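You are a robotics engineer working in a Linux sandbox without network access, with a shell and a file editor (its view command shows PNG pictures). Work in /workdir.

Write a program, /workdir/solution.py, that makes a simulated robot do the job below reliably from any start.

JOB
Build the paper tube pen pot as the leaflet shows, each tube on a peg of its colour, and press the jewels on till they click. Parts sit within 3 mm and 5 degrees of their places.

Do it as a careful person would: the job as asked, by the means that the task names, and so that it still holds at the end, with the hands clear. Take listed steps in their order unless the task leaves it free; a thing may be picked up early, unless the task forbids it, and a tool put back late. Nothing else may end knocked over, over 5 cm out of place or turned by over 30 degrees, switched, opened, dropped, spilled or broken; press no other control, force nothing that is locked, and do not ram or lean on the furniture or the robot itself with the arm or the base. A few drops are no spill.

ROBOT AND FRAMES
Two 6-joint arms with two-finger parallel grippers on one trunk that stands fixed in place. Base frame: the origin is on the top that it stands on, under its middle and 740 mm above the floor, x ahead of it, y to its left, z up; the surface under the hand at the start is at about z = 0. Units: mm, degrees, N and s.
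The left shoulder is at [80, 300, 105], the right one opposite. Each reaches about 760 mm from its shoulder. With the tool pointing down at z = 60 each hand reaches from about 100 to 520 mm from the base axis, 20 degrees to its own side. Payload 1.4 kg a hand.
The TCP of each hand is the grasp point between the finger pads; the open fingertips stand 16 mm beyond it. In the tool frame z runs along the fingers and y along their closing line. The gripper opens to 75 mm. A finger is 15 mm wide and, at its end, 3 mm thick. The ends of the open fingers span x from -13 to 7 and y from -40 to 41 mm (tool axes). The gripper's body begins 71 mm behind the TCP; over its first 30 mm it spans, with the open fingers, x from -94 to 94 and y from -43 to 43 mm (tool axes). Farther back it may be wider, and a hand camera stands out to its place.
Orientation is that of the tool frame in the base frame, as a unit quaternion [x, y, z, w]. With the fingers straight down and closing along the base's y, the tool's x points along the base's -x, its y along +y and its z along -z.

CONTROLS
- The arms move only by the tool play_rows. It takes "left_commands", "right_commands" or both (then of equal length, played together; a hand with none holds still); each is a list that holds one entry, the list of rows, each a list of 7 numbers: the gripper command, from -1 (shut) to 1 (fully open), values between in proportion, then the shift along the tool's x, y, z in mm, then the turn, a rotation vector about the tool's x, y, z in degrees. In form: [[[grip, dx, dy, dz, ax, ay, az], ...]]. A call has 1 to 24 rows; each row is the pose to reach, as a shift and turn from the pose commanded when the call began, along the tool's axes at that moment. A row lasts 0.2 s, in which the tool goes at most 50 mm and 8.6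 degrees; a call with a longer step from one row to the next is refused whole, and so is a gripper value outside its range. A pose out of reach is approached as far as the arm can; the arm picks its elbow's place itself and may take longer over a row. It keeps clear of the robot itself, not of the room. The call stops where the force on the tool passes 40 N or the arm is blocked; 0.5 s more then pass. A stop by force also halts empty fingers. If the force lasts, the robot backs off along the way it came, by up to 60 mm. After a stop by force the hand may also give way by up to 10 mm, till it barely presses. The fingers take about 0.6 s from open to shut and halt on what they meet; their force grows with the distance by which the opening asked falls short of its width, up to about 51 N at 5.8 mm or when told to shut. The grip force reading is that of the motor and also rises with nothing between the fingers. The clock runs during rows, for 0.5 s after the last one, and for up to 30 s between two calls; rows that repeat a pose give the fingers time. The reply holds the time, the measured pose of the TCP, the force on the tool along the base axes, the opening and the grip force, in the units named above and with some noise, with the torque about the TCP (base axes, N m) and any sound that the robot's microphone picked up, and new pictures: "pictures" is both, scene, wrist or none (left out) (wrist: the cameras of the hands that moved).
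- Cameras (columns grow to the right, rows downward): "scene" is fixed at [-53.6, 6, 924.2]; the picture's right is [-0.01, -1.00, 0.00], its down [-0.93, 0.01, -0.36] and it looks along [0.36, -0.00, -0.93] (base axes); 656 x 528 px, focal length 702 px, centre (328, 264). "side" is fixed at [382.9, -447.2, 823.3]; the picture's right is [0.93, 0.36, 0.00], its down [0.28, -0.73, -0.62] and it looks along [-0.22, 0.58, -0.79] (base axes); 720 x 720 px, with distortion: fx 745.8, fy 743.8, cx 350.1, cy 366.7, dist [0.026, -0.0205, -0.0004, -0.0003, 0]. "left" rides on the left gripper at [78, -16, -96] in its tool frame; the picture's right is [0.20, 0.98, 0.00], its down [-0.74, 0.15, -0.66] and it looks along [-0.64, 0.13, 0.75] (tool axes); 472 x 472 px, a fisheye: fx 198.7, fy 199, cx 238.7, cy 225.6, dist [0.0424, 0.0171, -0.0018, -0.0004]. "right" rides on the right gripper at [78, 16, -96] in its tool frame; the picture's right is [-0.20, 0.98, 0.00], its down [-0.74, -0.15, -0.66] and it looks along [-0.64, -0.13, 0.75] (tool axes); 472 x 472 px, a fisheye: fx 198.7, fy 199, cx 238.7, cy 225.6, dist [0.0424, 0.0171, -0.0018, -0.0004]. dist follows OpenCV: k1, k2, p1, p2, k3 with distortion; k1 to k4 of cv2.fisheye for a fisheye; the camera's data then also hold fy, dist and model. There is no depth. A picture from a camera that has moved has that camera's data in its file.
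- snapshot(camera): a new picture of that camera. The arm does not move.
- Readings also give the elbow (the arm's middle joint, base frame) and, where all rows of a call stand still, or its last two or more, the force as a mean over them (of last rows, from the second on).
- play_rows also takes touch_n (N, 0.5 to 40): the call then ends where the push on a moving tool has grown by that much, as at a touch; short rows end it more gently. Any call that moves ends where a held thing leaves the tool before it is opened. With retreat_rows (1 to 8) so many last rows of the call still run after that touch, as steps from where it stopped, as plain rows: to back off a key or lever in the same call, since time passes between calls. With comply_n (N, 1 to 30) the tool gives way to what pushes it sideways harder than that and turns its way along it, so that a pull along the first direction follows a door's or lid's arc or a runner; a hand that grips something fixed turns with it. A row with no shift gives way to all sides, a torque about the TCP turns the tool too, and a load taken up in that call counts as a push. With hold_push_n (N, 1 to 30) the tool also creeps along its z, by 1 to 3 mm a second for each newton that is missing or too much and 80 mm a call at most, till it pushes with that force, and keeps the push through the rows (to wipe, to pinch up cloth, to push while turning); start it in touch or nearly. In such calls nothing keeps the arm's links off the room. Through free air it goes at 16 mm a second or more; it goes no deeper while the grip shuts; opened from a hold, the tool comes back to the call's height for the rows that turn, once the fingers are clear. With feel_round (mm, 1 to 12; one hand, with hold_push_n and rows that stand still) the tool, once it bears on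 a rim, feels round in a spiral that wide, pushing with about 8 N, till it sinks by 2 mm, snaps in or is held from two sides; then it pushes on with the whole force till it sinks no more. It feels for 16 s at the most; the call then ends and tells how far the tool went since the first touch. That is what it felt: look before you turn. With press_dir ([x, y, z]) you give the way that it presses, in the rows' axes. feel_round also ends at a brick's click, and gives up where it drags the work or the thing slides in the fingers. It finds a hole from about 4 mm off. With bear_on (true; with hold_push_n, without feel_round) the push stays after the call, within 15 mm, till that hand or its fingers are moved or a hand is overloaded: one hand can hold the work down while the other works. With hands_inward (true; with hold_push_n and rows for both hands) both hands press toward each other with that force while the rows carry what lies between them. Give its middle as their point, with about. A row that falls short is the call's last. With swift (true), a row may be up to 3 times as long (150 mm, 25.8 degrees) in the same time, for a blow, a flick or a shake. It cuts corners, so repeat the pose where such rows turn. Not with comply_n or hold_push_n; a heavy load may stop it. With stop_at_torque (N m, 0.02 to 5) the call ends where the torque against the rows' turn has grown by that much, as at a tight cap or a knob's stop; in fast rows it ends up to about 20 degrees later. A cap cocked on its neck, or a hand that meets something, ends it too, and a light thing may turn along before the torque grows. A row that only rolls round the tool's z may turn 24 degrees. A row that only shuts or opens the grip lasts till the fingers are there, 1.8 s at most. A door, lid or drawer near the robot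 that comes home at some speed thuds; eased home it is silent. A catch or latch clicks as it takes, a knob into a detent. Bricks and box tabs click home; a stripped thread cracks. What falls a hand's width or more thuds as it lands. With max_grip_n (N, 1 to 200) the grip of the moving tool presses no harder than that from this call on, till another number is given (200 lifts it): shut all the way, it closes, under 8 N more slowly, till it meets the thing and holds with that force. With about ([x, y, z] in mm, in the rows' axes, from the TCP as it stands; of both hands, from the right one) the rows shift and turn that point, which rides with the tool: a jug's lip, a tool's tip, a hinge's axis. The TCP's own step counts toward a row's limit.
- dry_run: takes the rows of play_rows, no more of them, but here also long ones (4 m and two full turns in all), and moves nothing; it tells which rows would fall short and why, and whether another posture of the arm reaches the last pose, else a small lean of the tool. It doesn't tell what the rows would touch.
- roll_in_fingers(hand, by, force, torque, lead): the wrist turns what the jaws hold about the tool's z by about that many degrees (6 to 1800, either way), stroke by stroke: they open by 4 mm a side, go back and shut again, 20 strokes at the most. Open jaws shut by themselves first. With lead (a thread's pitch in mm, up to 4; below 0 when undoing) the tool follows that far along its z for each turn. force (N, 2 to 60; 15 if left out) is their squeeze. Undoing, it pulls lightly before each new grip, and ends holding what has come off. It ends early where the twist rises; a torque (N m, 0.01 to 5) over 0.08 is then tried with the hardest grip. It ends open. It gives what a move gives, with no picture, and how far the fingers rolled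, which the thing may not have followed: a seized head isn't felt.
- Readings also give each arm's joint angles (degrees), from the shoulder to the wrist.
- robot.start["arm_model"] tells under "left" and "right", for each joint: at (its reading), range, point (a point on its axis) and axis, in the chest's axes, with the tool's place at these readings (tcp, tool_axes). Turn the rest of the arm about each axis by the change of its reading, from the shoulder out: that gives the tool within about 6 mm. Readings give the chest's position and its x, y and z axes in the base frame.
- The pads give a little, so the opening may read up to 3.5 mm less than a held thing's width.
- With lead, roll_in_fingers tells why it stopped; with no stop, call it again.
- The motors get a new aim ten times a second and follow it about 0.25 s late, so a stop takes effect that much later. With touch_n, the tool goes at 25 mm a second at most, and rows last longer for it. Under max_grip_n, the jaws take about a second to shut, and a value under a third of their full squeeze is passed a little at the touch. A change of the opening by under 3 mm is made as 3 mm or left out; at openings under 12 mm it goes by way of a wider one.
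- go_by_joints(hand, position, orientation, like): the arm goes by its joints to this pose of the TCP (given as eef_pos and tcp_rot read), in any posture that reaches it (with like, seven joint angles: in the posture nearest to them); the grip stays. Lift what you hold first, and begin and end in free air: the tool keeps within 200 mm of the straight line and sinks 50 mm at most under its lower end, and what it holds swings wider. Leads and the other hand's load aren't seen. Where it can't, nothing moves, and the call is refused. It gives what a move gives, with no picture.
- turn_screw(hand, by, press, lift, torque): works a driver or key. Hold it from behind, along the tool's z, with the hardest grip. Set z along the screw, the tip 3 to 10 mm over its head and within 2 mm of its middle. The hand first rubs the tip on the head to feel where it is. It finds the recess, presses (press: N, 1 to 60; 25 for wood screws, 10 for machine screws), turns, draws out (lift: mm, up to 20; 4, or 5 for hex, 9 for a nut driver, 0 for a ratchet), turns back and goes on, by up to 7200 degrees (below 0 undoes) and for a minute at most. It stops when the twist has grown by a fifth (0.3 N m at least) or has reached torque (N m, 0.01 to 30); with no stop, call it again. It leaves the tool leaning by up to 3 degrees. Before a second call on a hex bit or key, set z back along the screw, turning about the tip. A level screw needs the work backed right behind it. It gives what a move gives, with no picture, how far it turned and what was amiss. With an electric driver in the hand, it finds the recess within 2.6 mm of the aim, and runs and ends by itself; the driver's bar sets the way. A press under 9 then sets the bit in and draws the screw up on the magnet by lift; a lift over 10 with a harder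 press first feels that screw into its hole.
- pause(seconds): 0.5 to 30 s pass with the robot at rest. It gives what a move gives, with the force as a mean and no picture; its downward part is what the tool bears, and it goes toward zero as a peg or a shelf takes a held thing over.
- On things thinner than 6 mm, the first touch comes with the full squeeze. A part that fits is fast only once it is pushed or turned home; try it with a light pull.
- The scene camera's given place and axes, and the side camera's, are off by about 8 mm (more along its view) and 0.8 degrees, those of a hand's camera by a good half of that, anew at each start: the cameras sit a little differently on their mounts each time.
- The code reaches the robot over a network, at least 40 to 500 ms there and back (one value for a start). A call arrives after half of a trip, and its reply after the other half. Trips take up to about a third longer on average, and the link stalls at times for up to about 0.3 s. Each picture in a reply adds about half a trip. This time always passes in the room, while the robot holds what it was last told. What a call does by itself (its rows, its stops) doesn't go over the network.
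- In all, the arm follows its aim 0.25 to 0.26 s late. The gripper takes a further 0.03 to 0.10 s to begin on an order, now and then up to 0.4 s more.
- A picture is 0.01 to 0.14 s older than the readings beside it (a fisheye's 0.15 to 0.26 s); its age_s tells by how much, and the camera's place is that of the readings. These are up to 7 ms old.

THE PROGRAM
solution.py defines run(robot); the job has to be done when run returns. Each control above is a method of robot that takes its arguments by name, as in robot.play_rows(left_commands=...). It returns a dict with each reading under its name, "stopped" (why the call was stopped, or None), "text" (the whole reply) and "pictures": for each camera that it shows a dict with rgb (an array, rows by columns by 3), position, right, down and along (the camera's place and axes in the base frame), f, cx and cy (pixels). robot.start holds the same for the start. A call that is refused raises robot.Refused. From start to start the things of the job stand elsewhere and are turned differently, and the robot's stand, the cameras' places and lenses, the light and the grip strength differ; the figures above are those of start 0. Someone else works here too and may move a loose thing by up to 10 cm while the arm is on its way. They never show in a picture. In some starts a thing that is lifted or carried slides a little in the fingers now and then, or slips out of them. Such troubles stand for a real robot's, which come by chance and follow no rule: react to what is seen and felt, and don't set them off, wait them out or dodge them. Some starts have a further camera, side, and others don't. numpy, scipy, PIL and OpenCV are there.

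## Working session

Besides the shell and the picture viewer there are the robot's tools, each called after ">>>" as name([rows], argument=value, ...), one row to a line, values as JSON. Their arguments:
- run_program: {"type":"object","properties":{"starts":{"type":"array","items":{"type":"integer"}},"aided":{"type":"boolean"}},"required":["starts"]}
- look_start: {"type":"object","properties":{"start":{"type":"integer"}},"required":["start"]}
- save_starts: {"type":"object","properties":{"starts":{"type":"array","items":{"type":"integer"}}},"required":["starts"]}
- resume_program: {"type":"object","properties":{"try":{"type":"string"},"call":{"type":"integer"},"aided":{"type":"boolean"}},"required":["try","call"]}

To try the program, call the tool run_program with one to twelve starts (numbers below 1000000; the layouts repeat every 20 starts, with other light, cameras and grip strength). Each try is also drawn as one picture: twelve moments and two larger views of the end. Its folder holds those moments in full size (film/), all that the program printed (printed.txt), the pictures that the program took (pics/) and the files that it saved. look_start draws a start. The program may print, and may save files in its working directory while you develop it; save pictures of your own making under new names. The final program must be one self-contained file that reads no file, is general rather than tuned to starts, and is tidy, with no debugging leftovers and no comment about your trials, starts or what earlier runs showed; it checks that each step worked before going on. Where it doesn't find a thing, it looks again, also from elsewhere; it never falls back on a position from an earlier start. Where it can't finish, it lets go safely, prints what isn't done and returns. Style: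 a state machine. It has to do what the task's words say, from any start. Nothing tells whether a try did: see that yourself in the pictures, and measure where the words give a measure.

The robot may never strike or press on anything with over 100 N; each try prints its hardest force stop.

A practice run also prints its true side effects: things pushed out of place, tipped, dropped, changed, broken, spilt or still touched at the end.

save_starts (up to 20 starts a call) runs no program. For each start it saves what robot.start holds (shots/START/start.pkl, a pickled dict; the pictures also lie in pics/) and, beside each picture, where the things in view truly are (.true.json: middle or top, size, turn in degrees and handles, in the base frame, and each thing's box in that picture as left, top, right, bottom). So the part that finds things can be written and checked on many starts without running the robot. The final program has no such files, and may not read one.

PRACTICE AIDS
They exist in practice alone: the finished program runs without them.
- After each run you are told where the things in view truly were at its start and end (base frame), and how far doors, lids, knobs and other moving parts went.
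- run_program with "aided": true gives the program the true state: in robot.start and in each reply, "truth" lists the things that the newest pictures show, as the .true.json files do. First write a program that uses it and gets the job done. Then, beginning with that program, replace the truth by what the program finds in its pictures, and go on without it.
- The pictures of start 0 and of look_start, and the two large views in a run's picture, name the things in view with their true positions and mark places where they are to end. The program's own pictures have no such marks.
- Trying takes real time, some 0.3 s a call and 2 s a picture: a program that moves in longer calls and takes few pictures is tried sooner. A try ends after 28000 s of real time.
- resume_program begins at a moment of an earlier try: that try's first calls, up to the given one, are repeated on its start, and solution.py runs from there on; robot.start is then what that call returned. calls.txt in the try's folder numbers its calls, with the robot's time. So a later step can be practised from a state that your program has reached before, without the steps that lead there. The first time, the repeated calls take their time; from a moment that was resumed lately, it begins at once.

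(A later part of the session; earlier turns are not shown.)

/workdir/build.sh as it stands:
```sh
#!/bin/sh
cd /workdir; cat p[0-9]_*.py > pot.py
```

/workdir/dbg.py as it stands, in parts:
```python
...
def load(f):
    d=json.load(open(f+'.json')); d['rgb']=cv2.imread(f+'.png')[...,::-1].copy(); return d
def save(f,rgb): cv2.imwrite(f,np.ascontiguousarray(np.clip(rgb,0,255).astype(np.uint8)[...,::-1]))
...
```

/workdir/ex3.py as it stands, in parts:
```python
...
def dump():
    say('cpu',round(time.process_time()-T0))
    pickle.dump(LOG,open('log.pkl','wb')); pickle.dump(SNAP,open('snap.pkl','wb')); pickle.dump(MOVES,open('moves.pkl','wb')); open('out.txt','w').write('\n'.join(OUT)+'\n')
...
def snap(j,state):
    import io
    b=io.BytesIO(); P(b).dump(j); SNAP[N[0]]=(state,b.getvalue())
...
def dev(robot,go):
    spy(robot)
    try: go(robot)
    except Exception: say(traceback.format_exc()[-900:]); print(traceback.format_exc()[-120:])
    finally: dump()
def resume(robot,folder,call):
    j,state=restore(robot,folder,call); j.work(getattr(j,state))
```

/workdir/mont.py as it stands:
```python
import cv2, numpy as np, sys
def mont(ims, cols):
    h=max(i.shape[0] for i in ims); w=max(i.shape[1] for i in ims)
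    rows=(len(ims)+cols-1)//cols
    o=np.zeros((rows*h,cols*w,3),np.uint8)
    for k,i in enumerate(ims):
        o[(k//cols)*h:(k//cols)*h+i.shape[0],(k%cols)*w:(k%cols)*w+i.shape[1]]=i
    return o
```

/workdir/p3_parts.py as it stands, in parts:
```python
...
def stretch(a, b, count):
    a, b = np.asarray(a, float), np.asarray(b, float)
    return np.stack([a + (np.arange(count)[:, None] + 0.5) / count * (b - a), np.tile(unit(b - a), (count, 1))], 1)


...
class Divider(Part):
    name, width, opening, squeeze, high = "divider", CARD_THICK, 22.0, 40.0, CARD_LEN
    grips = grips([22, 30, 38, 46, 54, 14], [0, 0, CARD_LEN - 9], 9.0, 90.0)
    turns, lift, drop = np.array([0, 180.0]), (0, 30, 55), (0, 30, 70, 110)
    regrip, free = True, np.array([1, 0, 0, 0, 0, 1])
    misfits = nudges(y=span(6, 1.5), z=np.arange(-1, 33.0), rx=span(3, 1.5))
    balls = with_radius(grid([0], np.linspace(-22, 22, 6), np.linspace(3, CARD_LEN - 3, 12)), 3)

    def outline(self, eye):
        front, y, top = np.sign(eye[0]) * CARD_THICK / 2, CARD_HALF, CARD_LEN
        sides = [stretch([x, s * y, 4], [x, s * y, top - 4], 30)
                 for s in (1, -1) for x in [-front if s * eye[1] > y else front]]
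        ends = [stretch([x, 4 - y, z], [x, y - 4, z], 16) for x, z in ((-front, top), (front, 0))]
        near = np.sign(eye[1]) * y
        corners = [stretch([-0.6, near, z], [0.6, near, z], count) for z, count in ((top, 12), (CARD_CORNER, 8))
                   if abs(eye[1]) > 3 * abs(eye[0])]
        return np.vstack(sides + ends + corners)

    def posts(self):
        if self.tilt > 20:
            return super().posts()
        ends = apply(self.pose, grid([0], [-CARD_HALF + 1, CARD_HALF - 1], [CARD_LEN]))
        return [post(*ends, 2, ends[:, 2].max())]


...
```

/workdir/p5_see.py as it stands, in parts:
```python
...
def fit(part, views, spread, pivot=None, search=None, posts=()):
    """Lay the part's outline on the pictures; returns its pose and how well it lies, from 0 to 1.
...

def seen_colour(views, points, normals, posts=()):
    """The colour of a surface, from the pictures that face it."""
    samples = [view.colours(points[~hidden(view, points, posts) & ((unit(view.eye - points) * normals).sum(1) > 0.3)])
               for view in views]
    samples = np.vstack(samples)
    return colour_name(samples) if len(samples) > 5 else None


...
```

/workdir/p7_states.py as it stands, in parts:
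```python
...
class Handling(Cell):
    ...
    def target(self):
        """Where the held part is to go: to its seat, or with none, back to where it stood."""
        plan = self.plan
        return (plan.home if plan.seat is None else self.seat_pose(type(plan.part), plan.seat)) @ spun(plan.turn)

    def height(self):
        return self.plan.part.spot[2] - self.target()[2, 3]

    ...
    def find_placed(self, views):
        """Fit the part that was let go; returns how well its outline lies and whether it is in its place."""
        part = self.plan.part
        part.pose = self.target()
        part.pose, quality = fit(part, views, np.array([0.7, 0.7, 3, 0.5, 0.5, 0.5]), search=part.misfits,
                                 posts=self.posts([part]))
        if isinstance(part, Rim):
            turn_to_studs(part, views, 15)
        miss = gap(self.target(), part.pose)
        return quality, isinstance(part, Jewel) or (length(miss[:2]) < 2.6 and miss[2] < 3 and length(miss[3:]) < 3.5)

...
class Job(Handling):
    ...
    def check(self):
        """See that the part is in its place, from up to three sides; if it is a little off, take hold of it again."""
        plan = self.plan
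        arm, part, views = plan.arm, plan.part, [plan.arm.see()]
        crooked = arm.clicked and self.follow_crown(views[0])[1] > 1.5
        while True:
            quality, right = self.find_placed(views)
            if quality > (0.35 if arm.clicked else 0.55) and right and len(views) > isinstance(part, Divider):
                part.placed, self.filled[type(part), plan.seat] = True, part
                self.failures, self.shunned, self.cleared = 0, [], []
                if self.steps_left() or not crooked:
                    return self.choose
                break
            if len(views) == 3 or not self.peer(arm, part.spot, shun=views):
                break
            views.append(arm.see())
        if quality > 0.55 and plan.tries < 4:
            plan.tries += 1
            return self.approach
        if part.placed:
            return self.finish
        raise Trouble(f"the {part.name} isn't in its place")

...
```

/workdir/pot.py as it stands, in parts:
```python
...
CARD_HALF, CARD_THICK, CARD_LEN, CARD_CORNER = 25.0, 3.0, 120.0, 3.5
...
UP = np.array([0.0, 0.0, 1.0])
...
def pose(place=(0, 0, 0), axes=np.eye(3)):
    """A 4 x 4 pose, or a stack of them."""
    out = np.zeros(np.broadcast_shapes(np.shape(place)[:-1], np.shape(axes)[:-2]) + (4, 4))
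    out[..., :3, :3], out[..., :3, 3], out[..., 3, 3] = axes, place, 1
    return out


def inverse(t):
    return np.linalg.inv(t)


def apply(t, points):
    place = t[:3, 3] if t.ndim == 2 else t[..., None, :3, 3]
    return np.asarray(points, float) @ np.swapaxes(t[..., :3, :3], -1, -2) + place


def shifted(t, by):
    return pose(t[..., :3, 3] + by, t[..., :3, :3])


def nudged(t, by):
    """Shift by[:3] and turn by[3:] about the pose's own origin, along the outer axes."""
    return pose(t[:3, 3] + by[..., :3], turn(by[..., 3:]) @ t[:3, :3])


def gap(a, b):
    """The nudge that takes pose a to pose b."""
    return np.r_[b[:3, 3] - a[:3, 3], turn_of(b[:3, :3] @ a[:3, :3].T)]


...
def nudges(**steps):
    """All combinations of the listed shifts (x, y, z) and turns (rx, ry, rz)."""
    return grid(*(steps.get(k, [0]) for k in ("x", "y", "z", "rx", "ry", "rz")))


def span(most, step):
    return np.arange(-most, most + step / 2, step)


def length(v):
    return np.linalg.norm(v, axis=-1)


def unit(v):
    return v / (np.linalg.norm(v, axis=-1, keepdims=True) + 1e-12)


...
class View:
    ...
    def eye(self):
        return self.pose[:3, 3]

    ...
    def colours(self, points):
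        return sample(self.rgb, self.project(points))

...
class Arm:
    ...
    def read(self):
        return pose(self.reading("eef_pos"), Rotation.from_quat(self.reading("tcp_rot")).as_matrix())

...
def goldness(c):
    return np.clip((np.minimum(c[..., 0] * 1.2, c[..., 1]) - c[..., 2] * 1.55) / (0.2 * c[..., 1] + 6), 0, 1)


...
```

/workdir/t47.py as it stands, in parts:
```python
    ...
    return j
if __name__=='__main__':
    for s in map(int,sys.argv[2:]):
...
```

```bash
cd /workdir && cat t16.py dbg.py | head -80; python t16.py 030_start155 208,209,210,211 2 2
```

```text
import sys
from dbg import *
from pot import *
run=sys.argv[1]; idx=list(map(int,sys.argv[2].split(','))); sc=int(sys.argv[3]) if len(sys.argv)>3 else 2
w=int(sys.argv[4]) if len(sys.argv)>4 else 500
L=loadlog(f'runs/{run}/log.pkl'); ims=[]
for i in idx:
    v=L[i]; (base,parts,fx),k,held=v.extra
    ps=[p for p in parts if p.placed and p.name in('rim',)]
    c=None
    if k is not None:
        p=parts[k]
        if held is not None: p.pose=v.tool@held
        ps=[p]+[q for q in ps if q is not p]
    if v.tool is not None: c=apply(v.tool,[0,0,25])
    elif not ps: ps=parts
    v.tag=f'{i} {v.tag}'
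    ims.append(show(v,ps,c,sc,w))
n=3 if len(ims)>4 else 2
while len(ims)%n: ims.append(ims[0]*0)
save('v/a.png',np.vstack([np.hstack(ims[i:i+n]) for i in range(0,len(ims),n)]))
import cv2, json, pickle, numpy as np
from mont import mont
np.set_printoptions(suppress=True,linewidth=200,precision=2)
def load(f):
    d=json.load(open(f+'.json')); d['rgb']=cv2.imread(f+'.png')[...,::-1].copy(); return d
def save(f,rgb): cv2.imwrite(f,np.ascontiguousarray(np.clip(rgb,0,255).astype(np.uint8)[...,::-1]))
def big(v,sc=2,gam=.75): return (255*(np.clip(cv2.resize(v.rgb,None,fx=sc,fy=sc,interpolation=cv2.INTER_CUBIC),0,255)/255)**gam).astype(np.uint8)
def dots(im,uv,col,sc=2,r=0):
    for p in np.reshape(uv,(-1,2)):
        if np.isfinite(p).all() and abs(p).max()<3000: cv2.circle(im,tuple(np.round((p+.5)*sc-.5).astype(int).tolist()),r,col,-1 if r==0 else 1)
def ortho(v,u0,u1,v0,v1,z,res):
    X,Y=np.meshgrid(np.arange(u1,u0,-res),np.arange(v1,v0,-res),indexing='ij')
    uv=v.project(np.stack([X,Y,np.full(X.shape,z,float)],-1)).astype(np.float32)
    return np.clip(cv2.remap(v.rgb,uv[...,0],uv[...,1],cv2.INTER_CUBIC),0,255).astype(np.uint8)
def label(im,t): cv2.putText(im,str(t),(5,20),0,.6,(255,0,0),2); return im
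def start(s): return pickle.load(open(f'/workdir/shots/{s}/start.pkl','rb'))
def truth(s):
    import glob; th={}
    for f in glob.glob(f'/workdir/shots/{s}/pics/*.true.json'):
        for t in json.load(open(f))['things']: th[(t['name'],tuple(t['centre']))]=t
    return list(th.values())
def tri(obs):
    A=np.zeros((3,3));b=np.zeros(3);R=[]
    for v,p in obs:
        d=v.own_rays(np.array(p,float))@v.pose[:3,:3].T; P=np.eye(3)-np.outer(d,d); A+=P; b+=P@v.eye; R.append((P,v.eye))
    x=np.linalg.solve(A,b); return x,[round(float(np.linalg.norm(P@(x-e))),1) for P,e in R]
def loadlog(f):
    import pot
    L=pickle.load(open(f,'rb')); out=[]
    for l in L:
        v=l[1]; v.rgb=(v.rgb if v.rgb.ndim==3 else cv2.imdecode(v.rgb,1)).astype(np.float32); v.smooth=cv2.GaussianBlur(v.rgb,(0,0),.6); v.logs=np.log(v.smooth+12)
        if not hasattr(v,'tool'): v.tool,v.opening,v.sure=l[2],l[3],True
        v.tag=l[0]; v.extra=l[4:] ; out.append(v)
    return out
def scene(s):
    import pot
    v=pot.View(start(s)['pictures']['scene']); m,e=pot.find_mat(v); return v.at(e),m
def show(v,parts,c=None,sc=4,w=500,posts=(),gam=.7):
    import pot
    im=big(v,sc,gam)
    for p in parts:
        pts,_=pot.contour(p,p.pose,v,posts); dots(im,v.project(pot.apply(p.pose,pts)),(0,255,0),sc,1)
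        if p.name=='rim': dots(im,v.project(p.studs()+[0,0,2]),(255,0,0),sc,2)
    if c is None: c=pot.apply(parts[0].pose,parts[0].balls[:,:3]).mean(0) if hasattr(parts[0],'balls') else parts[0].spot
    p=(v.project(c)*sc).astype(int); x0=np.clip(p[0]-w//2,0,max(0,im.shape[1]-w)); y0=np.clip(p[1]-w//2,0,max(0,im.shape[0]-w))
    return label(im[y0:y0+w,x0:x0+w].copy(),getattr(v,'tag',''))
def plot(series,xr,yr,w=300,h=220,title=''):
    im=np.full((h,w,3),255,np.uint8)
    f=lambda x,y:(int((x-xr[0])/(xr[1]-xr[0])*w),int(h-(y-yr[0])/(yr[1]-yr[0])*h))
    cv2.line(im,f(xr[0],0),f(xr[1],0),(180,180,180)); cv2.line(im,f(0,yr[0]),f(0,yr[1]),(180,180,180)); cv2.rectangle(im,(0,0),(w-1,h-1),(0,0,0))
    for (X,Y),c in zip(series,[(220,0,0),(0,0,220),(0,150,0),(200,120,0)]*5):
        for x,y in zip(X,Y):
            if np.isfinite(x+y): cv2.circle(im,f(np.clip(x,*xr),np.clip(y,*yr)),2,c,-1)
    cv2.putText(im,title,(3,14),0,.45,(0,0,0)); return im
def rd(r,n):
    import pot
    return pot.pose(r[n+'_eef_pos'],pot.Rotation.from_quat(r[n+'_tcp_rot']).as_matrix())
class Lazy:
    def __init__(s,f): s.L=pickle.load(open(f,'rb'))
```

View /workdir/v/a.png

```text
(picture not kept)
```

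```bash
cd /workdir && python t16.py 030_start155 208,209,210,211 2 700
```

```text
(no output)
```

View /workdir/v/a.png

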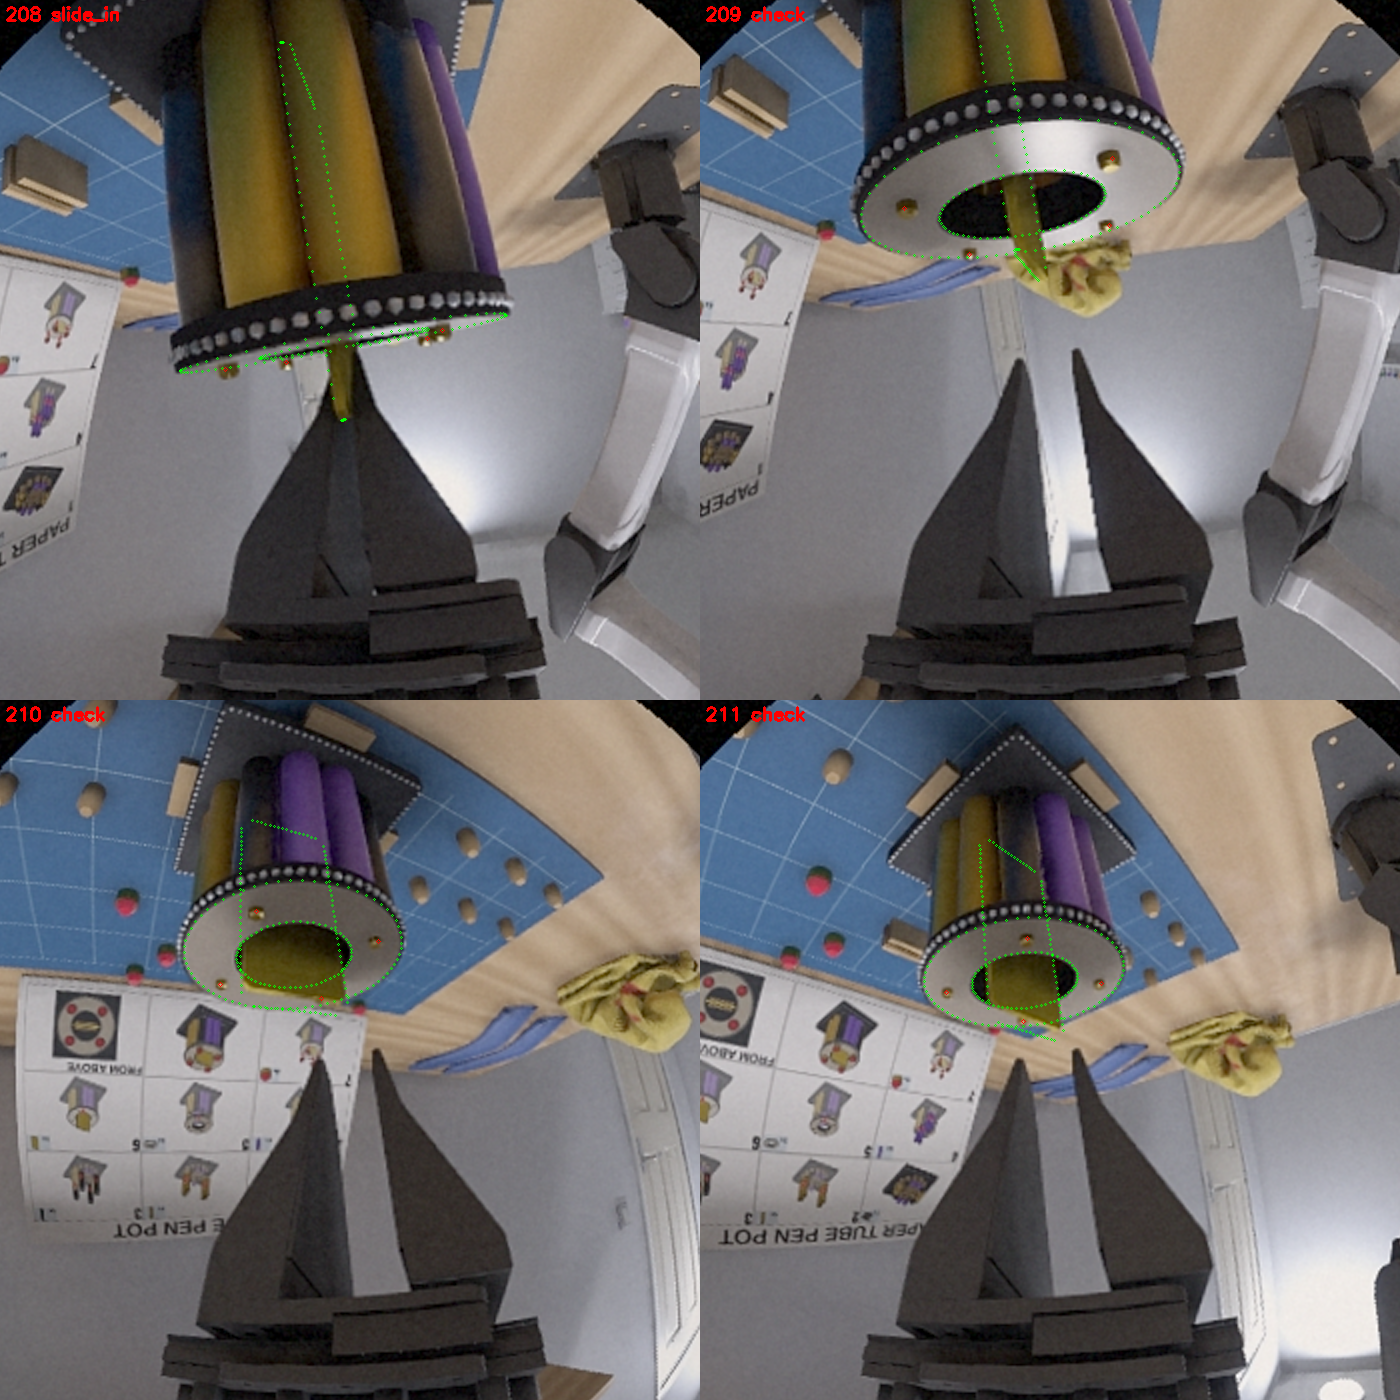

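```bash
cd /workdir && for d in runs/01[89]_* runs/02[058]_* runs/030_*; do [ -f $d/out.txt ] || continue; echo -n "$(basename $d): "; awk '/CHOOSE.*divider/{f=1} /CHOOSE.*jewel/{f=0} f' $d/out.txt | awk '/watch/{w=$0} /placed/{if(w!=""){match(w,/off=\[[^]]*\]/); printf "| %s ", substr(w,RSTART,RLENGTH); w=""}; match($0,/\[.*/); printf "%s ", substr($0,RSTART)}' | tr -s ' ' | cut -c1-260; echo; done | grep -v '^$'
```

```text
018_start60: | off=[0.8 0.6 0.2] [ 0. -6. -1. 3. -0. -0.] 0.49 False [-0.4 0. -1. -0. -0.3 0. ] 0.81 True 
018_start65: | off=[0.3 0.5 6.3] [ 0.2 6.1 2.3 1.5 0.1 -0. ] 0.92 False [ 0.5 -1.7 0.6 -1.2 0.1 -0.2] 0.93 True 
018_start72: | off=[-0.3 -0.7 0.1] [-0.1 -1.5 -1.8 -0. -0.1 -0.3] 0.83 True [-0.1 -1.3 -0. -0.2 -0.2 -0.2] 0.87 True 
018_start73: | off=[ 0.2 -0.3 0.3] [-0.2 -1.5 6.1 0. -0.1 0.1] 0.82 False [-0.1 -1.2 -1.1 -0.2 -0. 0.2] 0.89 True 
019_start61: | off=[-0.8 0.4 9.6] [-0.3 0. -1.7 0. -0.2 -0.4] 0.8 True [-0.4 -0.2 0.2 0.2 -0.3 -0.2] 0.86 True 
019_start62: | off=[-0.2 0.2 -0.2] [-0.1 3.1 -0.7 1.4 -0.1 -0.3] 0.8 False [-0.2 1.8 0.5 1.2 -0.2 -0.1] 0.85 True 
019_start64: | off=[-0.3 -0. -0.1] [ 0. 0. -1.4 0. -0.3 -0.1] 0.97 True [-0. 0. -0. -0. -0.3 -0.1] 0.93 True 
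019_start66: | off=[-0.5 -0.9 9.7] [-0.2 1.5 -1.8 1.5 -0.2 -0.3] 0.86 True [-0.3 -0.2 0. 0.1 -0.2 -0.2] 0.88 True 
019_start67: | off=[ 0.4 0.7 -0.1] [-0.4 0.1 1.1 -0.1 0.1 0.2] 0.71 True [-0.1 1.6 -3.2 -0. 0.3 0.1] 0.86 True 
019_start68: 
019_start70: | off=[-0.5 0.6 1.5] [-0.2 -3. 24.8 3.1 -0.1 -0.1] 0.7 False [-0.5 -1.2 -0.3 -0.3 -0.5 -0.1] 0.88 True 
019_start71: | off=[-0.4 -1.5 10. ] [ 0.1 0.1 -2.5 -0. -0.2 -0.1] 0.91 True [-0. -1.1 -0.1 -0.2 -0.3 -0.1] 0.89 True 
025_start117: | off=[ 0.3 -0.1 9.6] [ 0.1 -2.9 14.8 1.4 -0.1 -0.1] 0.68 False [-0. -0.1 0.6 0.1 -0.3 -0.1] 0.8 True 
025_start69: | off=[-0.9 0.1 9.6] [-0. -1.5 17.6 -0. -0.2 -0.1] 0.73 False [-0. 0. 0.4 0. -0.2 -0.2] 0.78 True 
025_start74: | off=[-0.8 -0.6 9.9] [-0. -1.5 -1.6 1.5 -0.1 -0.2] 0.79 True [-0.2 -1.3 0.4 -0.2 -0.2 -0.2] 0.73 True 
025_start75: | off=[-0.1 0.8 1. ] [0.1 5.9 1.2 1.7 0.2 0.1] 0.78 False [ 0. 1.1 1. 0.2 -0. 0. ] 0.77 True 
025_start76: | off=[-0.9 -1.7 9.7] [-0.2 1.5 -0.9 1.5 -0. -0.2] 0.79 True [-0.2 0.2 0.4 -0. -0.2 -0.2] 0.85 True 
025_start77: | off=[-0.6 0.6 0.2] [-0.2 1.5 -1.1 1.6 -0.3 -0.2] 0.64 True [-0.3 1.7 0.6 1.3 -0.4 -0. ] 0.75 True 
025_start78: | off=[-0.3 -0.7 3.1] [ 0. -1.5 12.9 -1.6 0. 0.1] 0.81 False [-0.1 -5.9 12.6 -3. 0.1 -0.1] 0.77 False [-0.1 1.5 -1.6 1.6 -0. 0. ] 0.69 True 
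025_start79: | off=[-0.7 -0.5 10. ] [ 0.1 -3. 1.7 3. 0. 0. ] 0.62 False [-0.1 1.5 0.2 1.4 -0.2 -0. ] 0.74 True 
025_start88: | off=[ 0. -1.1 0.6] [ 0.1 -4.5 0.1 -3. 0. -0.1] 0.91 False [-0. -5.9 0.6 -3. -0. -0.2] 0.89 False [ 0.1 -3. 0.6 -1.6 -0. -0.3] 0.78 False | off=[-0.4 0.1 10.7] [-0.4 3.1 2.8 -3.1 -0.4 -0. ] 0.39 False [-0.2 -1.1 0.9 -0.3 -0.2 -0.1] 0.73 True 
025_start93: | off=[-0.3 1. 9.6] [-0.1 1.5 -0.2 -1.5 -0.1 0. ] 0.8 True [-0.3 -2.8 1.5 -1.6 -0.3 0. ] 0.8 False [-0.2 -4.5 0.4 -3.1 -0.2 0. ] 0.76 False | off=[-0.1 -2. 8.9] [-0.1 -3. -0.7 -3. -0.1 -0. ] 0.81 False [-0.2 -6.1 0.6 -3. -0.2 -0.1] 0.85 False [-0.1 -1.7 0.7 -1
028_start140: | off=[-0.2 -0. 10.9] [-0.1 -3. -0.9 0. -0.2 -0.2] 0.83 False [-0.2 -1.4 0.4 0.1 -0.3 -0.2] 0.87 True 
028_start141: | off=[-1.1 -1.3 10.3] [-0.1 -3.1 1. 3.1 -0.1 0. ] 0.47 False [-0.3 -0.1 0.5 0.1 -0.2 -0.2] 0.77 True 
028_start142: | off=[-0.7 -1. 11.8] [-0.3 0. -0.9 -0. -0.1 -0.2] 0.62 True [-0.3 -1.1 0.4 -0.3 -0.2 -0.2] 0.76 True 
028_start143: | off=[-0.3 -1.6 1.7] [ 0.1 3. 14.3 -1.6 0.1 0.1] 0.8 False [-0.1 -0.3 11.6 0. -0.1 0.1] 0.67 False [-0.1 1.7 -1.9 1.3 0.1 0.1] 0.74 True 
028_start144: | off=[-0.7 -0.4 10.7] [-0.1 -1.4 -1.3 -0.1 -0.1 -0.2] 0.74 True [-0.2 -0.1 0.1 0. -0.2 -0.2] 0.82 True 
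028_start145: | off=[0.1 0.3 8.9] [ 0.2 6. 18.3 -3.1 0.2 -0.1] 0.62 False [-0.7 3.1 2.4 2.9 -0.5 -0.1] 0.62 False [-0.4 -0.3 -1. -0.1 -0.6 -0.1] 0.83 True 
028_start146: | off=[-1. -0.6 11. ] [ 0.1 -1.5 -1.4 -1.5 -0. -0. ] 0.77 True [ 0.3 -0.2 -2.4 0.2 0.1 -0.1] 0.78 True 
028_start147: | off=[ 0.7 -0.5 0.8] [ 0.1 3. 0.1 -0.1 0.1 0.1] 0.81 False [-0. -4.6 0.3 -2.9 0.1 0. ] 0.87 False [-0.1 0.2 -0.6 -0. 0.1 0.1] 0.85 True 
028_start148: 
028_start149: | off=[ 0.7 -0.4 0.2] [ 0.4 0.1 -0.8 0. 0.1 -0.1] 0.75 True [ 0.4 -1.2 0.4 -0.2 0.1 -0.1] 0.81 True 
028_start150: | off=[-0.7 -1. 9.7] [-0.1 -4.5 -1.1 0. -0.2 -0.1] 0.77 False [-0.3 0.4 0.1 1. -0.2 -0.1] 0.85 True 
028_start151: | off=[-0.2 -0.7 10.2] [ 0.2 -3. 1.5 1.5 0.1 -0.1] 0.61 False [-0.2 -1.3 0.6 -0.1 -0.2 -0.1] 0.76 True 
030_start148: | off=[ 0.5 1.2 11.7] [ 0.1 1.5 2.4 -3. 0. -0.1] 0.69 True [-0.1 -0.1 0.2 0. -0.2 -0.2] 0.77 True 
030_start152: | off=[-0.8 -0.6 11.3] [-0. 1.6 -2. 1.5 -0.1 -0.3] 0.59 True [-0.2 -0.1 0.4 0.2 -0.2 -0.2] 0.69 True 
030_start153: | off=[-0.5 0.3 1.1] [-0.1 -4.5 11.8 -2.8 0.1 -0. ] 0.78 False [-0.1 -1. -0.9 -0.5 -0. 0. ] 0.74 True 
030_start154: | off=[ 0. -1.9 9.6] [ 0.2 -4.5 14.3 1.5 0.2 -0. ] 0.51 False [-0.3 -0.1 0.1 0.1 -0.4 -0.2] 0.75 True 
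030_start155: | off=[ 0.3 0.5 -0.1] [-0.1 -3. 6.8 -1.4 0. -0. ] 0.86 False [-0.1 -2.8 6.8 -1.5 0.1 0.1] 0.76 False [-0.1 3.5 -1.3 2.6 0. 0.1] 0.8 False | off=[-0.5 -0.1 9.6] [-0. -1.5 14.8 -1.5 -0.1 -0. ] 0.87 False [ 0. 1.2 10.5 0.1 -0. 0.1] 0.76 False [ 0. -4.7 11.2 -3.1 
030_start156: | off=[-0.4 -1. 9.8] [-0.2 4.5 4.2 3. -0.1 -0.1] 0.7 False [-0.1 -0.1 0.3 0.1 -0.2 -0. ] 0.79 True 
030_start157: | off=[-0.4 0.2 8. ] [ 0. -6. 11.8 1.5 -0.1 0. ] 0.64 False [ 0. 1.7 0.5 1.2 -0.2 -0. ] 0.8 True 
030_start158: | off=[-0.2 -0.3 -0.1] [-0.1 -6. 9. 0. -0.1 0.1] 0.7 False [-0.2 -1.4 7.3 -0.1 -0.1 0.2] 0.68 False [-0.2 4.4 -0.6 3.2 -0.1 0.1] 0.67 False | off=[0.6 1.5 9.9] [-0.1 3. 15.8 0. 0. 0.1] 0.78 False [-0.1 -0.2 9. -1.4 -0. 0.1] 0.7 False [-0.2 1.7 9. 1.3 -0.1 -0.1
030_start159: | off=[-0.3 -1.1 10.3] [-0.1 -1.5 -1.7 -0. -0.1 -0.3] 0.69 True [-0.1 -0. 0.4 -0. -0.1 -0.2] 0.78 True 
030_start160: | off=[-0.1 0.2 0.7] [ 0. 1.4 -0.4 1.7 -0.2 0.1] 0.79 True [-0. -1.3 0.3 -0.1 -0.3 0. ] 0.79 True 
030_start161: | off=[-0. 0.4 10.4] [-0.2 0. -1. -0. -0.2 -0.3] 0.63 True [-0.1 -1.3 0. -0.1 -0.3 -0.1] 0.76 True 
030_start162: | off=[-1. 0.1 10. ] [-0.2 -3. -2. -0. -0.3 -0.2] 0.71 False [-0.3 -0.1 0.7 0.1 -0.4 -0.2] 0.79 True 
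```

```bash
cd /workdir && cat > t49.py <<'E'
import glob,pickle,os,pot
from dbg import *
D=[]
for d in sorted(glob.glob('runs/01[89]_*')+glob.glob('runs/02[058]_*')+glob.glob('runs/030_*')):
    if not os.path.exists(d+'/log.pkl'): continue
    try: L=pickle.load(open(d+'/log.pkl','rb'))
    except Exception as e: print(d,e); continue
    seq=[];n=0
    for i,l in enumerate(L):
        (base,parts,fx),k,held=l[4:7]
        if l[0]=='check' and k is not None and parts[k].name=='divider': seq.append((i,l))
        elif seq:
            D.append((d[5:],n,seq)); seq=[]; n+=1
pickle.dump(D,open('v/cards.pkl','wb')); print(len(D))
E
python t49.py; cat > t50.py <<'E'
import pickle,pot,sys
from dbg import *
from pot import *
D=pickle.load(open('v/cards.pkl','rb'))
def views(seq):
    out=[]
    for i,l in seq:
        v=copy.copy(l[1]); v.rgb=cv2.imdecode(v.rgb,1).astype(np.float32); v.smooth=cv2.GaussianBlur(v.rgb,(0,0),.6); v.logs=np.log(v.smooth+12); v.i=i; out.append(v)
    return out
if __name__=='__main__':
    ims=[]
    for name,n,seq in D:
        base=seq[0][1][4][0]; seat=shifted(base.pose,14*UP)
        for v in views(seq)[1:2]:
            Y,Z=np.meshgrid(np.arange(-40,40,.5),np.arange(150,90,-.5))
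            im=v.colours(apply(seat,np.stack([0*Y,Y,Z],-1))); g=goldness(im)[...,None]*np.ones(3)*255
            im=np.vstack([255*(np.clip(im,0,255)/255)**.7,g]).astype(np.uint8); 
            for y0 in (0,120): cv2.line(im,(0,60+y0),(20,60+y0),(255,0,0)); cv2.line(im,(140,60+y0),(160,60+y0),(255,0,0))
            cv2.putText(im,name[9:]+f'/{n}',(2,14),0,.5,(255,0,0)); ims.append(im)
    while len(ims)%10: ims.append(ims[0]*0)
    save('v/a.png',np.vstack([np.hstack(ims[i:i+10]) for i in range(0,len(ims),10)]))
E
python t50.py
```

```text
54
```

View /workdir/v/a.png

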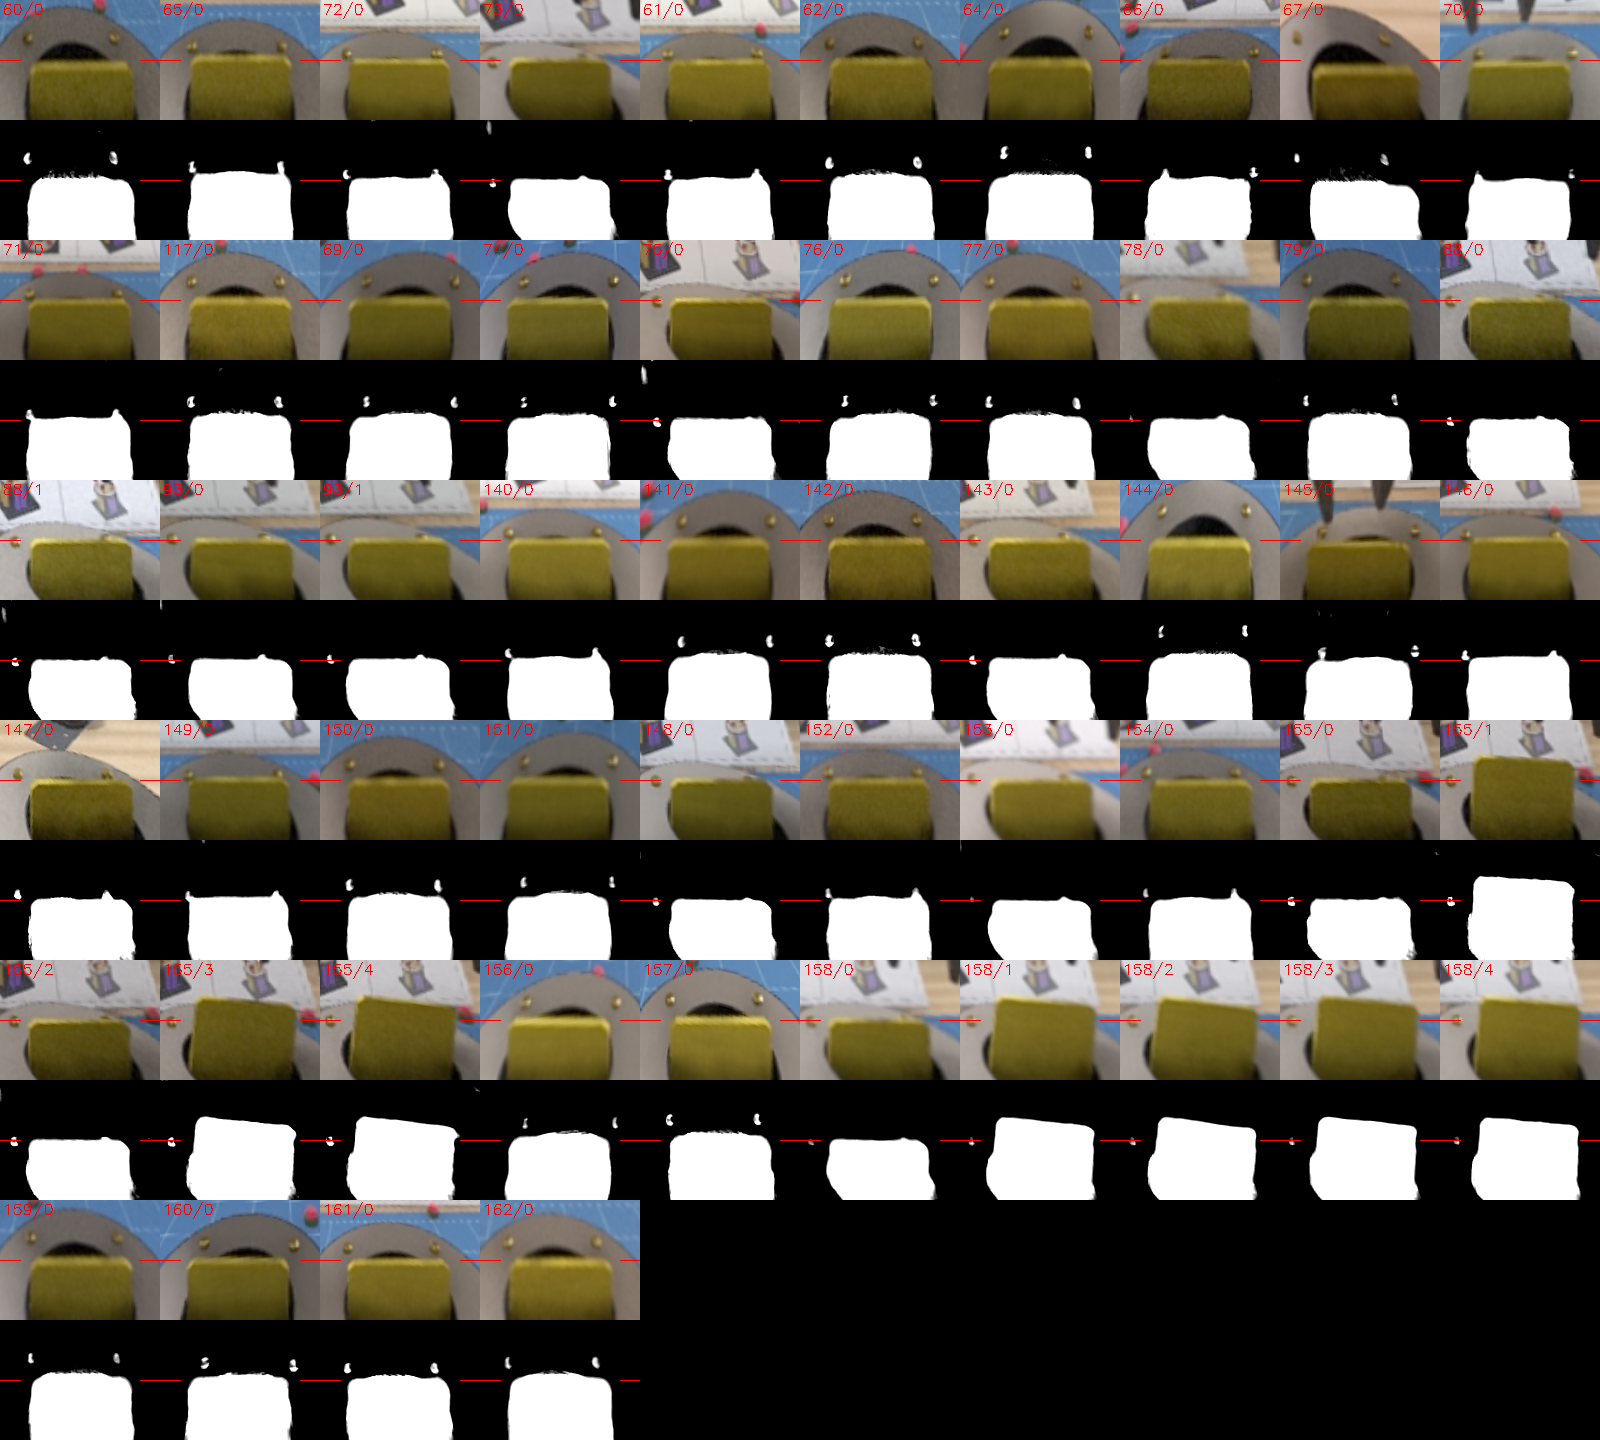

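```bash
cd /workdir && python - <<'E'
s=open('p5_see.py').read()
s=s.replace('''def seen_colour(views''','''def refit_top(card, views):
    """Fit the divider in the pot by its top alone, where the gold ends; returns how clearly pictures of its face show it."""
    top = card.pose @ pose(CARD_LEN * UP)
    corners = np.array([[0, -1, -12], [0, -1, 0], [0, 1, 0], [0, 1, -12]]) * [0, CARD_HALF, 1]
    edge = np.vstack([stretch(a, b, int(length(b - a) / 2.5)) for a, b in zip(corners[:-1], corners[1:])])
    steps = np.array([-2.5, -1.5, -0.5, 0.5, 1.5, 2.5])
    band = (edge[:, 0] + steps[:, None, None] * np.cross(edge[:, 1], [1, 0, 0])).reshape(-1, 3)
    places, rating, weight = top @ nudged(np.eye(4), card.misfits), 0.0, 0.0
    for view in views:
        facing = unit(apply(inverse(top), view.eye))[0]
        gold = goldness(view.colours(apply(places, band - [np.sign(facing) * CARD_THICK / 2, 0, 0])))
        rating += facing ** 2 * gold.reshape(len(places), len(steps), -1).mean(2) @ np.sign(steps) / 3
        weight += facing ** 2
    card.pose = places[rating.argmax()] @ pose(-CARD_LEN * UP)
    return rating.max() / max(weight, 0.2)


def seen_colour(views''',1)
open('p5_see.py','w').write(s)
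s=open('p3_parts.py').read()
s=s.replace("misfits = nudges(y=span(6, 1.5), z=np.arange(-1, 33.0), rx=span(3, 1.5))","misfits = nudges(y=span(6, 1), z=np.arange(-4, 34.0), rx=span(7, 1))")
open('p3_parts.py','w').write(s)
E
./build.sh; cat > t51.py <<'E'
from t50 import *
import time
np.set_printoptions(precision=1)
for name,n,seq in D:
    base=seq[0][1][4][0]; seat=shifted(base.pose,14*UP); V=views(seq); o=''
    for k in range(1,len(V)+1):
        c=Divider(seat); t=time.time(); q=refit_top(c,V[:k]); g=gap(seat@pose(120*UP),c.pose@pose(120*UP))
        o+=f' | {q:.2f} {g[1]:4.0f} {g[2]:3.0f} {g[3]:3.0f}'
    print(f'{name[9:]:>4}/{n}',o)
print(time.time()-t)
E
python t51.py
```

```text
  60/0  | 0.01    6  -4   7 | 0.64    1  -1  -1
  65/0  | 0.01   -2   3   7 | 0.71   -0   2   0
  72/0  | 0.03    6  -1   7 | 0.78   -1   0   1
  73/0  | 0.07    4   4  -3 | 0.75   -0   0   1
  61/0  | 0.02    6  -0   7 | 0.73    0   0   1
  62/0  | 0.03   -6  -4   6 | 0.66   -0   1   0
  64/0  | 0.03   -6  -4   7 | 0.66    1   1  -1
  66/0  | 0.01    6   1   7 | 0.71   -0   0  -2
  67/0  | 0.02   -6  11  -7 | 0.66    1  -3  -3
  70/0  | 0.02   -4  -4   3 | 0.71   -0  -1  -2
  71/0  | 0.02    6   1   7 | 0.77   -1   0   1
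 117/0  | 0.01   -6  -4   7 | 0.69   -0   1   0
  69/0  | 0.01    5   5   7 | 0.67   -1   1   4
  74/0  | 0.02   -6  -4   7 | 0.70   -2   1   4
  75/0  | 0.08    6   2  -2 | 0.80    0   0   1
  76/0  | 0.02   -6  -3   1 | 0.66   -1   1   5
  77/0  | 0.04    1  -1   7 | 0.67   -0   1  -1
  78/0  | 0.04   -4  12  -5 | 0.75    0   0   0 | 0.71    0   0   0
  79/0  | 0.02   -6  -4  -2 | 0.66   -0   1  -1
  88/0  | 0.06    6  17  -4 | 0.79    0   0   0 | 0.76    0   0   0
  88/1  | 0.07    0  -1  -6 | 0.80    1  -1   0
  93/0  | 0.02   -5  22  -7 | 0.73    1   0  -1 | 0.71    1   0  -1
  93/1  | 0.02   -6  23  -7 | 0.76    0   0   0 | 0.73    0   0   0
 140/0  | 0.01    6   5   7 | 0.75    0   0  -1
 141/0  | 0.03   -6  -3   1 | 0.65   -2   1   3
 142/0  | 0.02   -6  -4   7 | 0.71   -1   1   0
 143/0  | 0.04    1  14  -5 | 0.78    0   0   0 | 0.72   -0   0  -1
 144/0  | 0.02    6   3   7 | 0.65   -0   1   0
 145/0  | 0.01    6  -4   7 | 0.65   -2  -1   3 | 0.63   -2  -1   3
 146/0  | 0.05   -6  -1   7 | 0.79   -1   1   2
 147/0  | 0.01    6  -3  -2 | 0.70    1  -1  -1 | 0.70    1  -0  -1
 149/0  | 0.03   -1  -0   7 | 0.80   -1   1   2
 150/0  | 0.01   -6  -4  -3 | 0.66   -1   1  -1
 151/0  | 0.02   -6  -3  -2 | 0.66   -2   1   4
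 148/0  | 0.02   -3  30  -7 | 0.81    1  -1   0
 152/0  | 0.02   -4  -4   7 | 0.74   -1   0   1
 153/0  | 0.05   -2  10  -4 | 0.80    1  -1  -1
 154/0  | 0.02    5   1   7 | 0.70    1   0   0
 155/0  | 0.05    6   5  -4 | 0.75   -0   0   1 | 0.73   -0   0   1
 155/1  | 0.06    3  13  -5 | 0.86    3  10  -4 | 0.80    3  10  -4
 155/2  | 0.07    5   5  -2 | 0.76   -0  -1  -1 | 0.74   -0  -1  -1
 155/3  | 0.06    6  12  -5 | 0.86    3   9  -5 | 0.78    4   9  -6
 155/4  | 0.06    6  12  -4 | 0.83    4   9  -7 | 0.80    4   9  -7
 156/0  | 0.02   -6  -3   0 | 0.65   -1   1   2
 157/0  | 0.01   -6  -2   7 | 0.70   -0   2  -2
 158/0  | 0.04    2   7  -4 | 0.81   -0  -1  -2 | 0.79   -0  -1  -2
 158/1  | 0.05   -4  14  -4 | 0.82    3   9  -5 | 0.80    3   9  -5
 158/2  | 0.05   -2   9  -4 | 0.88    5   8  -7 | 0.85    5   8  -7
 158/3  | 0.04   -3  17  -5 | 0.88    5   9  -6 | 0.84    5   9  -6
 158/4  | 0.05    4   8  -3 | 0.86    5   9  -5 | 0.81    6   9  -6
 159/0  | 0.01   -6  -4   1 | 0.66    1   2  -1
 160/0  | 0.04   -6  -3   7 | 0.70   -1   1   1
 161/0  | 0.03    3   1   6 | 0.68   -1   0   0
 162/0  | 0.02    6   1   7 | 0.63    1   1  -3
0.16744041442871094
```

```bash
cd /workdir && python - <<'E'
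s=open('p5_see.py').read()
s=s.replace("steps = np.array([-2.5, -1.5, -0.5, 0.5, 1.5, 2.5])","steps = np.array([-3.2, -2, -0.8, 0.8, 2, 3.2])")
open('p5_see.py','w').write(s)
s=open('p7_states.py').read()
s=s.replace('''        part.pose = self.target()
        part.pose, quality = fit(''','''        part.pose = self.target()
        if isinstance(part, Divider):
            return refit_top(part, views), self.height() < 5
        part.pose, quality = fit(''')
s=s.replace(" and right and len(views) > isinstance(part, Divider):"," and right:")
open('p7_states.py','w').write(s)
E
./build.sh; python t51.py | awk '{print $1,$8,$9,$10,$11}' | paste - - - - ; grep -n "slide_in\|'check'" runs/030_start155/out.txt | head; python - <<'E'
import pickle
print({k:v[0] for k,v in pickle.load(open('/workdir/runs/030_start155/snap.pkl','rb')).items() if k>200})
print({k:v[0] for k,v in pickle.load(open('/workdir/runs/030_start158/snap.pkl','rb')).items() if k>200})
E
```

```text
60/0 0.75 1 -1 -1	65/0 0.78 -0 2 0	72/0 0.85 -1 0 1	73/0 0.85 0 0 0
61/0 0.82 0 0 1	62/0 0.76 -0 1 0	64/0 0.74 -0 1 1	66/0 0.80 -1 0 0
67/0 0.73 2 -3 -4	70/0 0.81 -1 -1 0	71/0 0.85 -1 0 0	117/0 0.79 -0 1 0
69/0 0.77 -1 1 3	74/0 0.79 -2 1 4	75/0 0.89 1 -0 0	76/0 0.76 -1 1 5
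77/0 0.76 -0 1 -2	78/0 0.84 0 0 0	79/0 0.76 -0 1 -2	88/0 0.85 -0 0 1
88/1 0.90 1 -1 -1	93/0 0.83 1 0 0	93/1 0.86 0 0 0	140/0 0.85 0 0 -1
141/0 0.74 -2 1 4	142/0 0.82 -1 1 0	143/0 0.87 0 0 0	144/0 0.74 -0 1 0
145/0 0.73 -1 -1 1	146/0 0.87 -1 1 2	147/0 0.80 1 -0 0	149/0 0.88 -1 1 1
150/0 0.76 -1 1 0	151/0 0.75 -2 1 3	148/0 0.91 1 -1 -1	152/0 0.81 -1 0 1
153/0 0.86 1 -1 -1	154/0 0.80 0 0 1	155/0 0.85 -0 0 1	155/1 0.92 3 10 -5
155/2 0.87 -0 -1 -1	155/3 0.92 4 9 -7	155/4 0.91 4 9 -7	156/0 0.74 -1 1 2
157/0 0.78 -0 2 -2	158/0 0.88 -0 -1 -1	158/1 0.90 3 9 -6	158/2 0.95 5 8 -7
158/3 0.94 5 9 -6	158/4 0.93 5 9 -4	159/0 0.74 1 2 -2	160/0 0.79 -2 1 3
161/0 0.77 -1 0 0	162/0 0.73 1 1 -4	0.16912412643432617    	
{203: 'choose', 213: 'carry', 214: 'feed_in', 218: 'slide_in', 231: 'slide_in', 245: 'slide_in', 259: 'slide_in', 272: 'slide_in', 280: 'recover', 282: 'search', 293: 'search', 304: 'search', 315: 'search', 325: 'search', 335: 'search', 346: 'search', 356: 'search', 366: 'search', 377: 'finish'}
{202: 'choose', 213: 'carry', 214: 'feed_in', 216: 'slide_in', 233: 'slide_in', 246: 'slide_in', 263: 'slide_in', 275: 'slide_in', 282: 'recover', 284: 'search', 295: 'search', 306: 'search', 317: 'search', 327: 'search', 337: 'search', 348: 'search', 359: 'search', 370: 'search', 381: 'finish'}
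```

```bash
cd /workdir && cat > solution.py <<'E'
import sys
sys.path.insert(0,'/workdir')
from ex3 import *
class Stop(BaseException): pass
def stop(j): raise Stop
def run(robot):
    HOOK['choose']=stop
    try: dev(robot,lambda r: resume(r,'030_start158',233))
    except Stop: pass
E
```

```text
(no output)
```

>>> resume_program(try="030_start158", call=233)

```text
start 158: the program ran to its end; ended at 640 s after 36 calls; force stops 0; side effects: none; picture: runs/031_start158/film.png
truly, at the start (base frame, mm): gold paper tube middle [304.0, 315.0, 53.0], turned -90.0 degrees; black paper tube middle [249.0, 262.0, 53.0], turned -90.0 degrees; purple paper tube middle [249.0, -21.0, 53.0], turned -90.0 degrees; purple paper tube middle [304.0, 368.0, 53.0], turned -90.0 degrees; black paper tube middle [304.0, -21.0, 53.0], turned -90.0 degrees; gold paper tube middle [249.0, 368.0, 53.0], turned -90.0 degrees; gold paper tube middle [249.0, 32.0, 53.0], turned -90.0 degrees; black paper tube middle [249.0, -74.0, 53.0], turned -90.0 degrees; purple paper tube middle [304.0, -74.0, 53.0], turned -90.0 degrees; purple paper tube middle [249.0, 315.0, 53.0], turned -90.0 degrees; black paper tube middle [304.0, 262.0, 53.0], turned -90.0 degrees; gold paper tube middle [304.0, 32.0, 53.0], turned -90.0 degrees; glitter rim middle [430.0, 263.0, 20.0], turned 32.0 degrees; pot divider middle [409.0, 147.0, 68.0], turned -90.0 degrees; red jewel middle [435.0, 102.0, 16.0], turned -178.0 degrees; red jewel middle [435.0, 58.0, 16.0], turned -140.0 degrees
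truly, at the end (base frame, mm): gold paper tube middle [298.0, 108.0, 67.0], turned -120.0 degrees; black paper tube middle [315.0, 118.0, 67.0], turned -90.0 degrees; purple paper tube middle [326.0, 157.0, 67.0], turned -60.0 degrees; purple paper tube middle [248.0, 137.0, 67.0], turned -165.0 degrees; black paper tube middle [316.0, 176.0, 67.0], turned -75.0 degrees; gold paper tube middle [277.0, 108.0, 67.0], turned -135.0 degrees; gold paper tube middle [297.0, 186.0, 67.0], turned 0.0 degrees; black paper tube middle [258.0, 176.0, 67.0], turned -31.0 degrees; purple paper tube middle [326.0, 136.0, 67.0], turned -120.0 degrees; purple paper tube middle [248.0, 157.0, 67.0], turned 134.0 degrees; black paper tube middle [259.0, 118.0, 67.0], turned -120.0 degrees; gold paper tube middle [276.0, 186.0, 67.0], turned -90.0 degrees; glitter rim middle [287.0, 146.0, 115.0], turned 0.0 degrees; pot divider middle [287.0, 147.0, 82.0], turned -90.0 degrees; red jewel middle [435.0, 102.0, 16.0], turned -178.0 degrees; red jewel middle [435.0, 58.0, 16.0], turned -140.0 degrees
```

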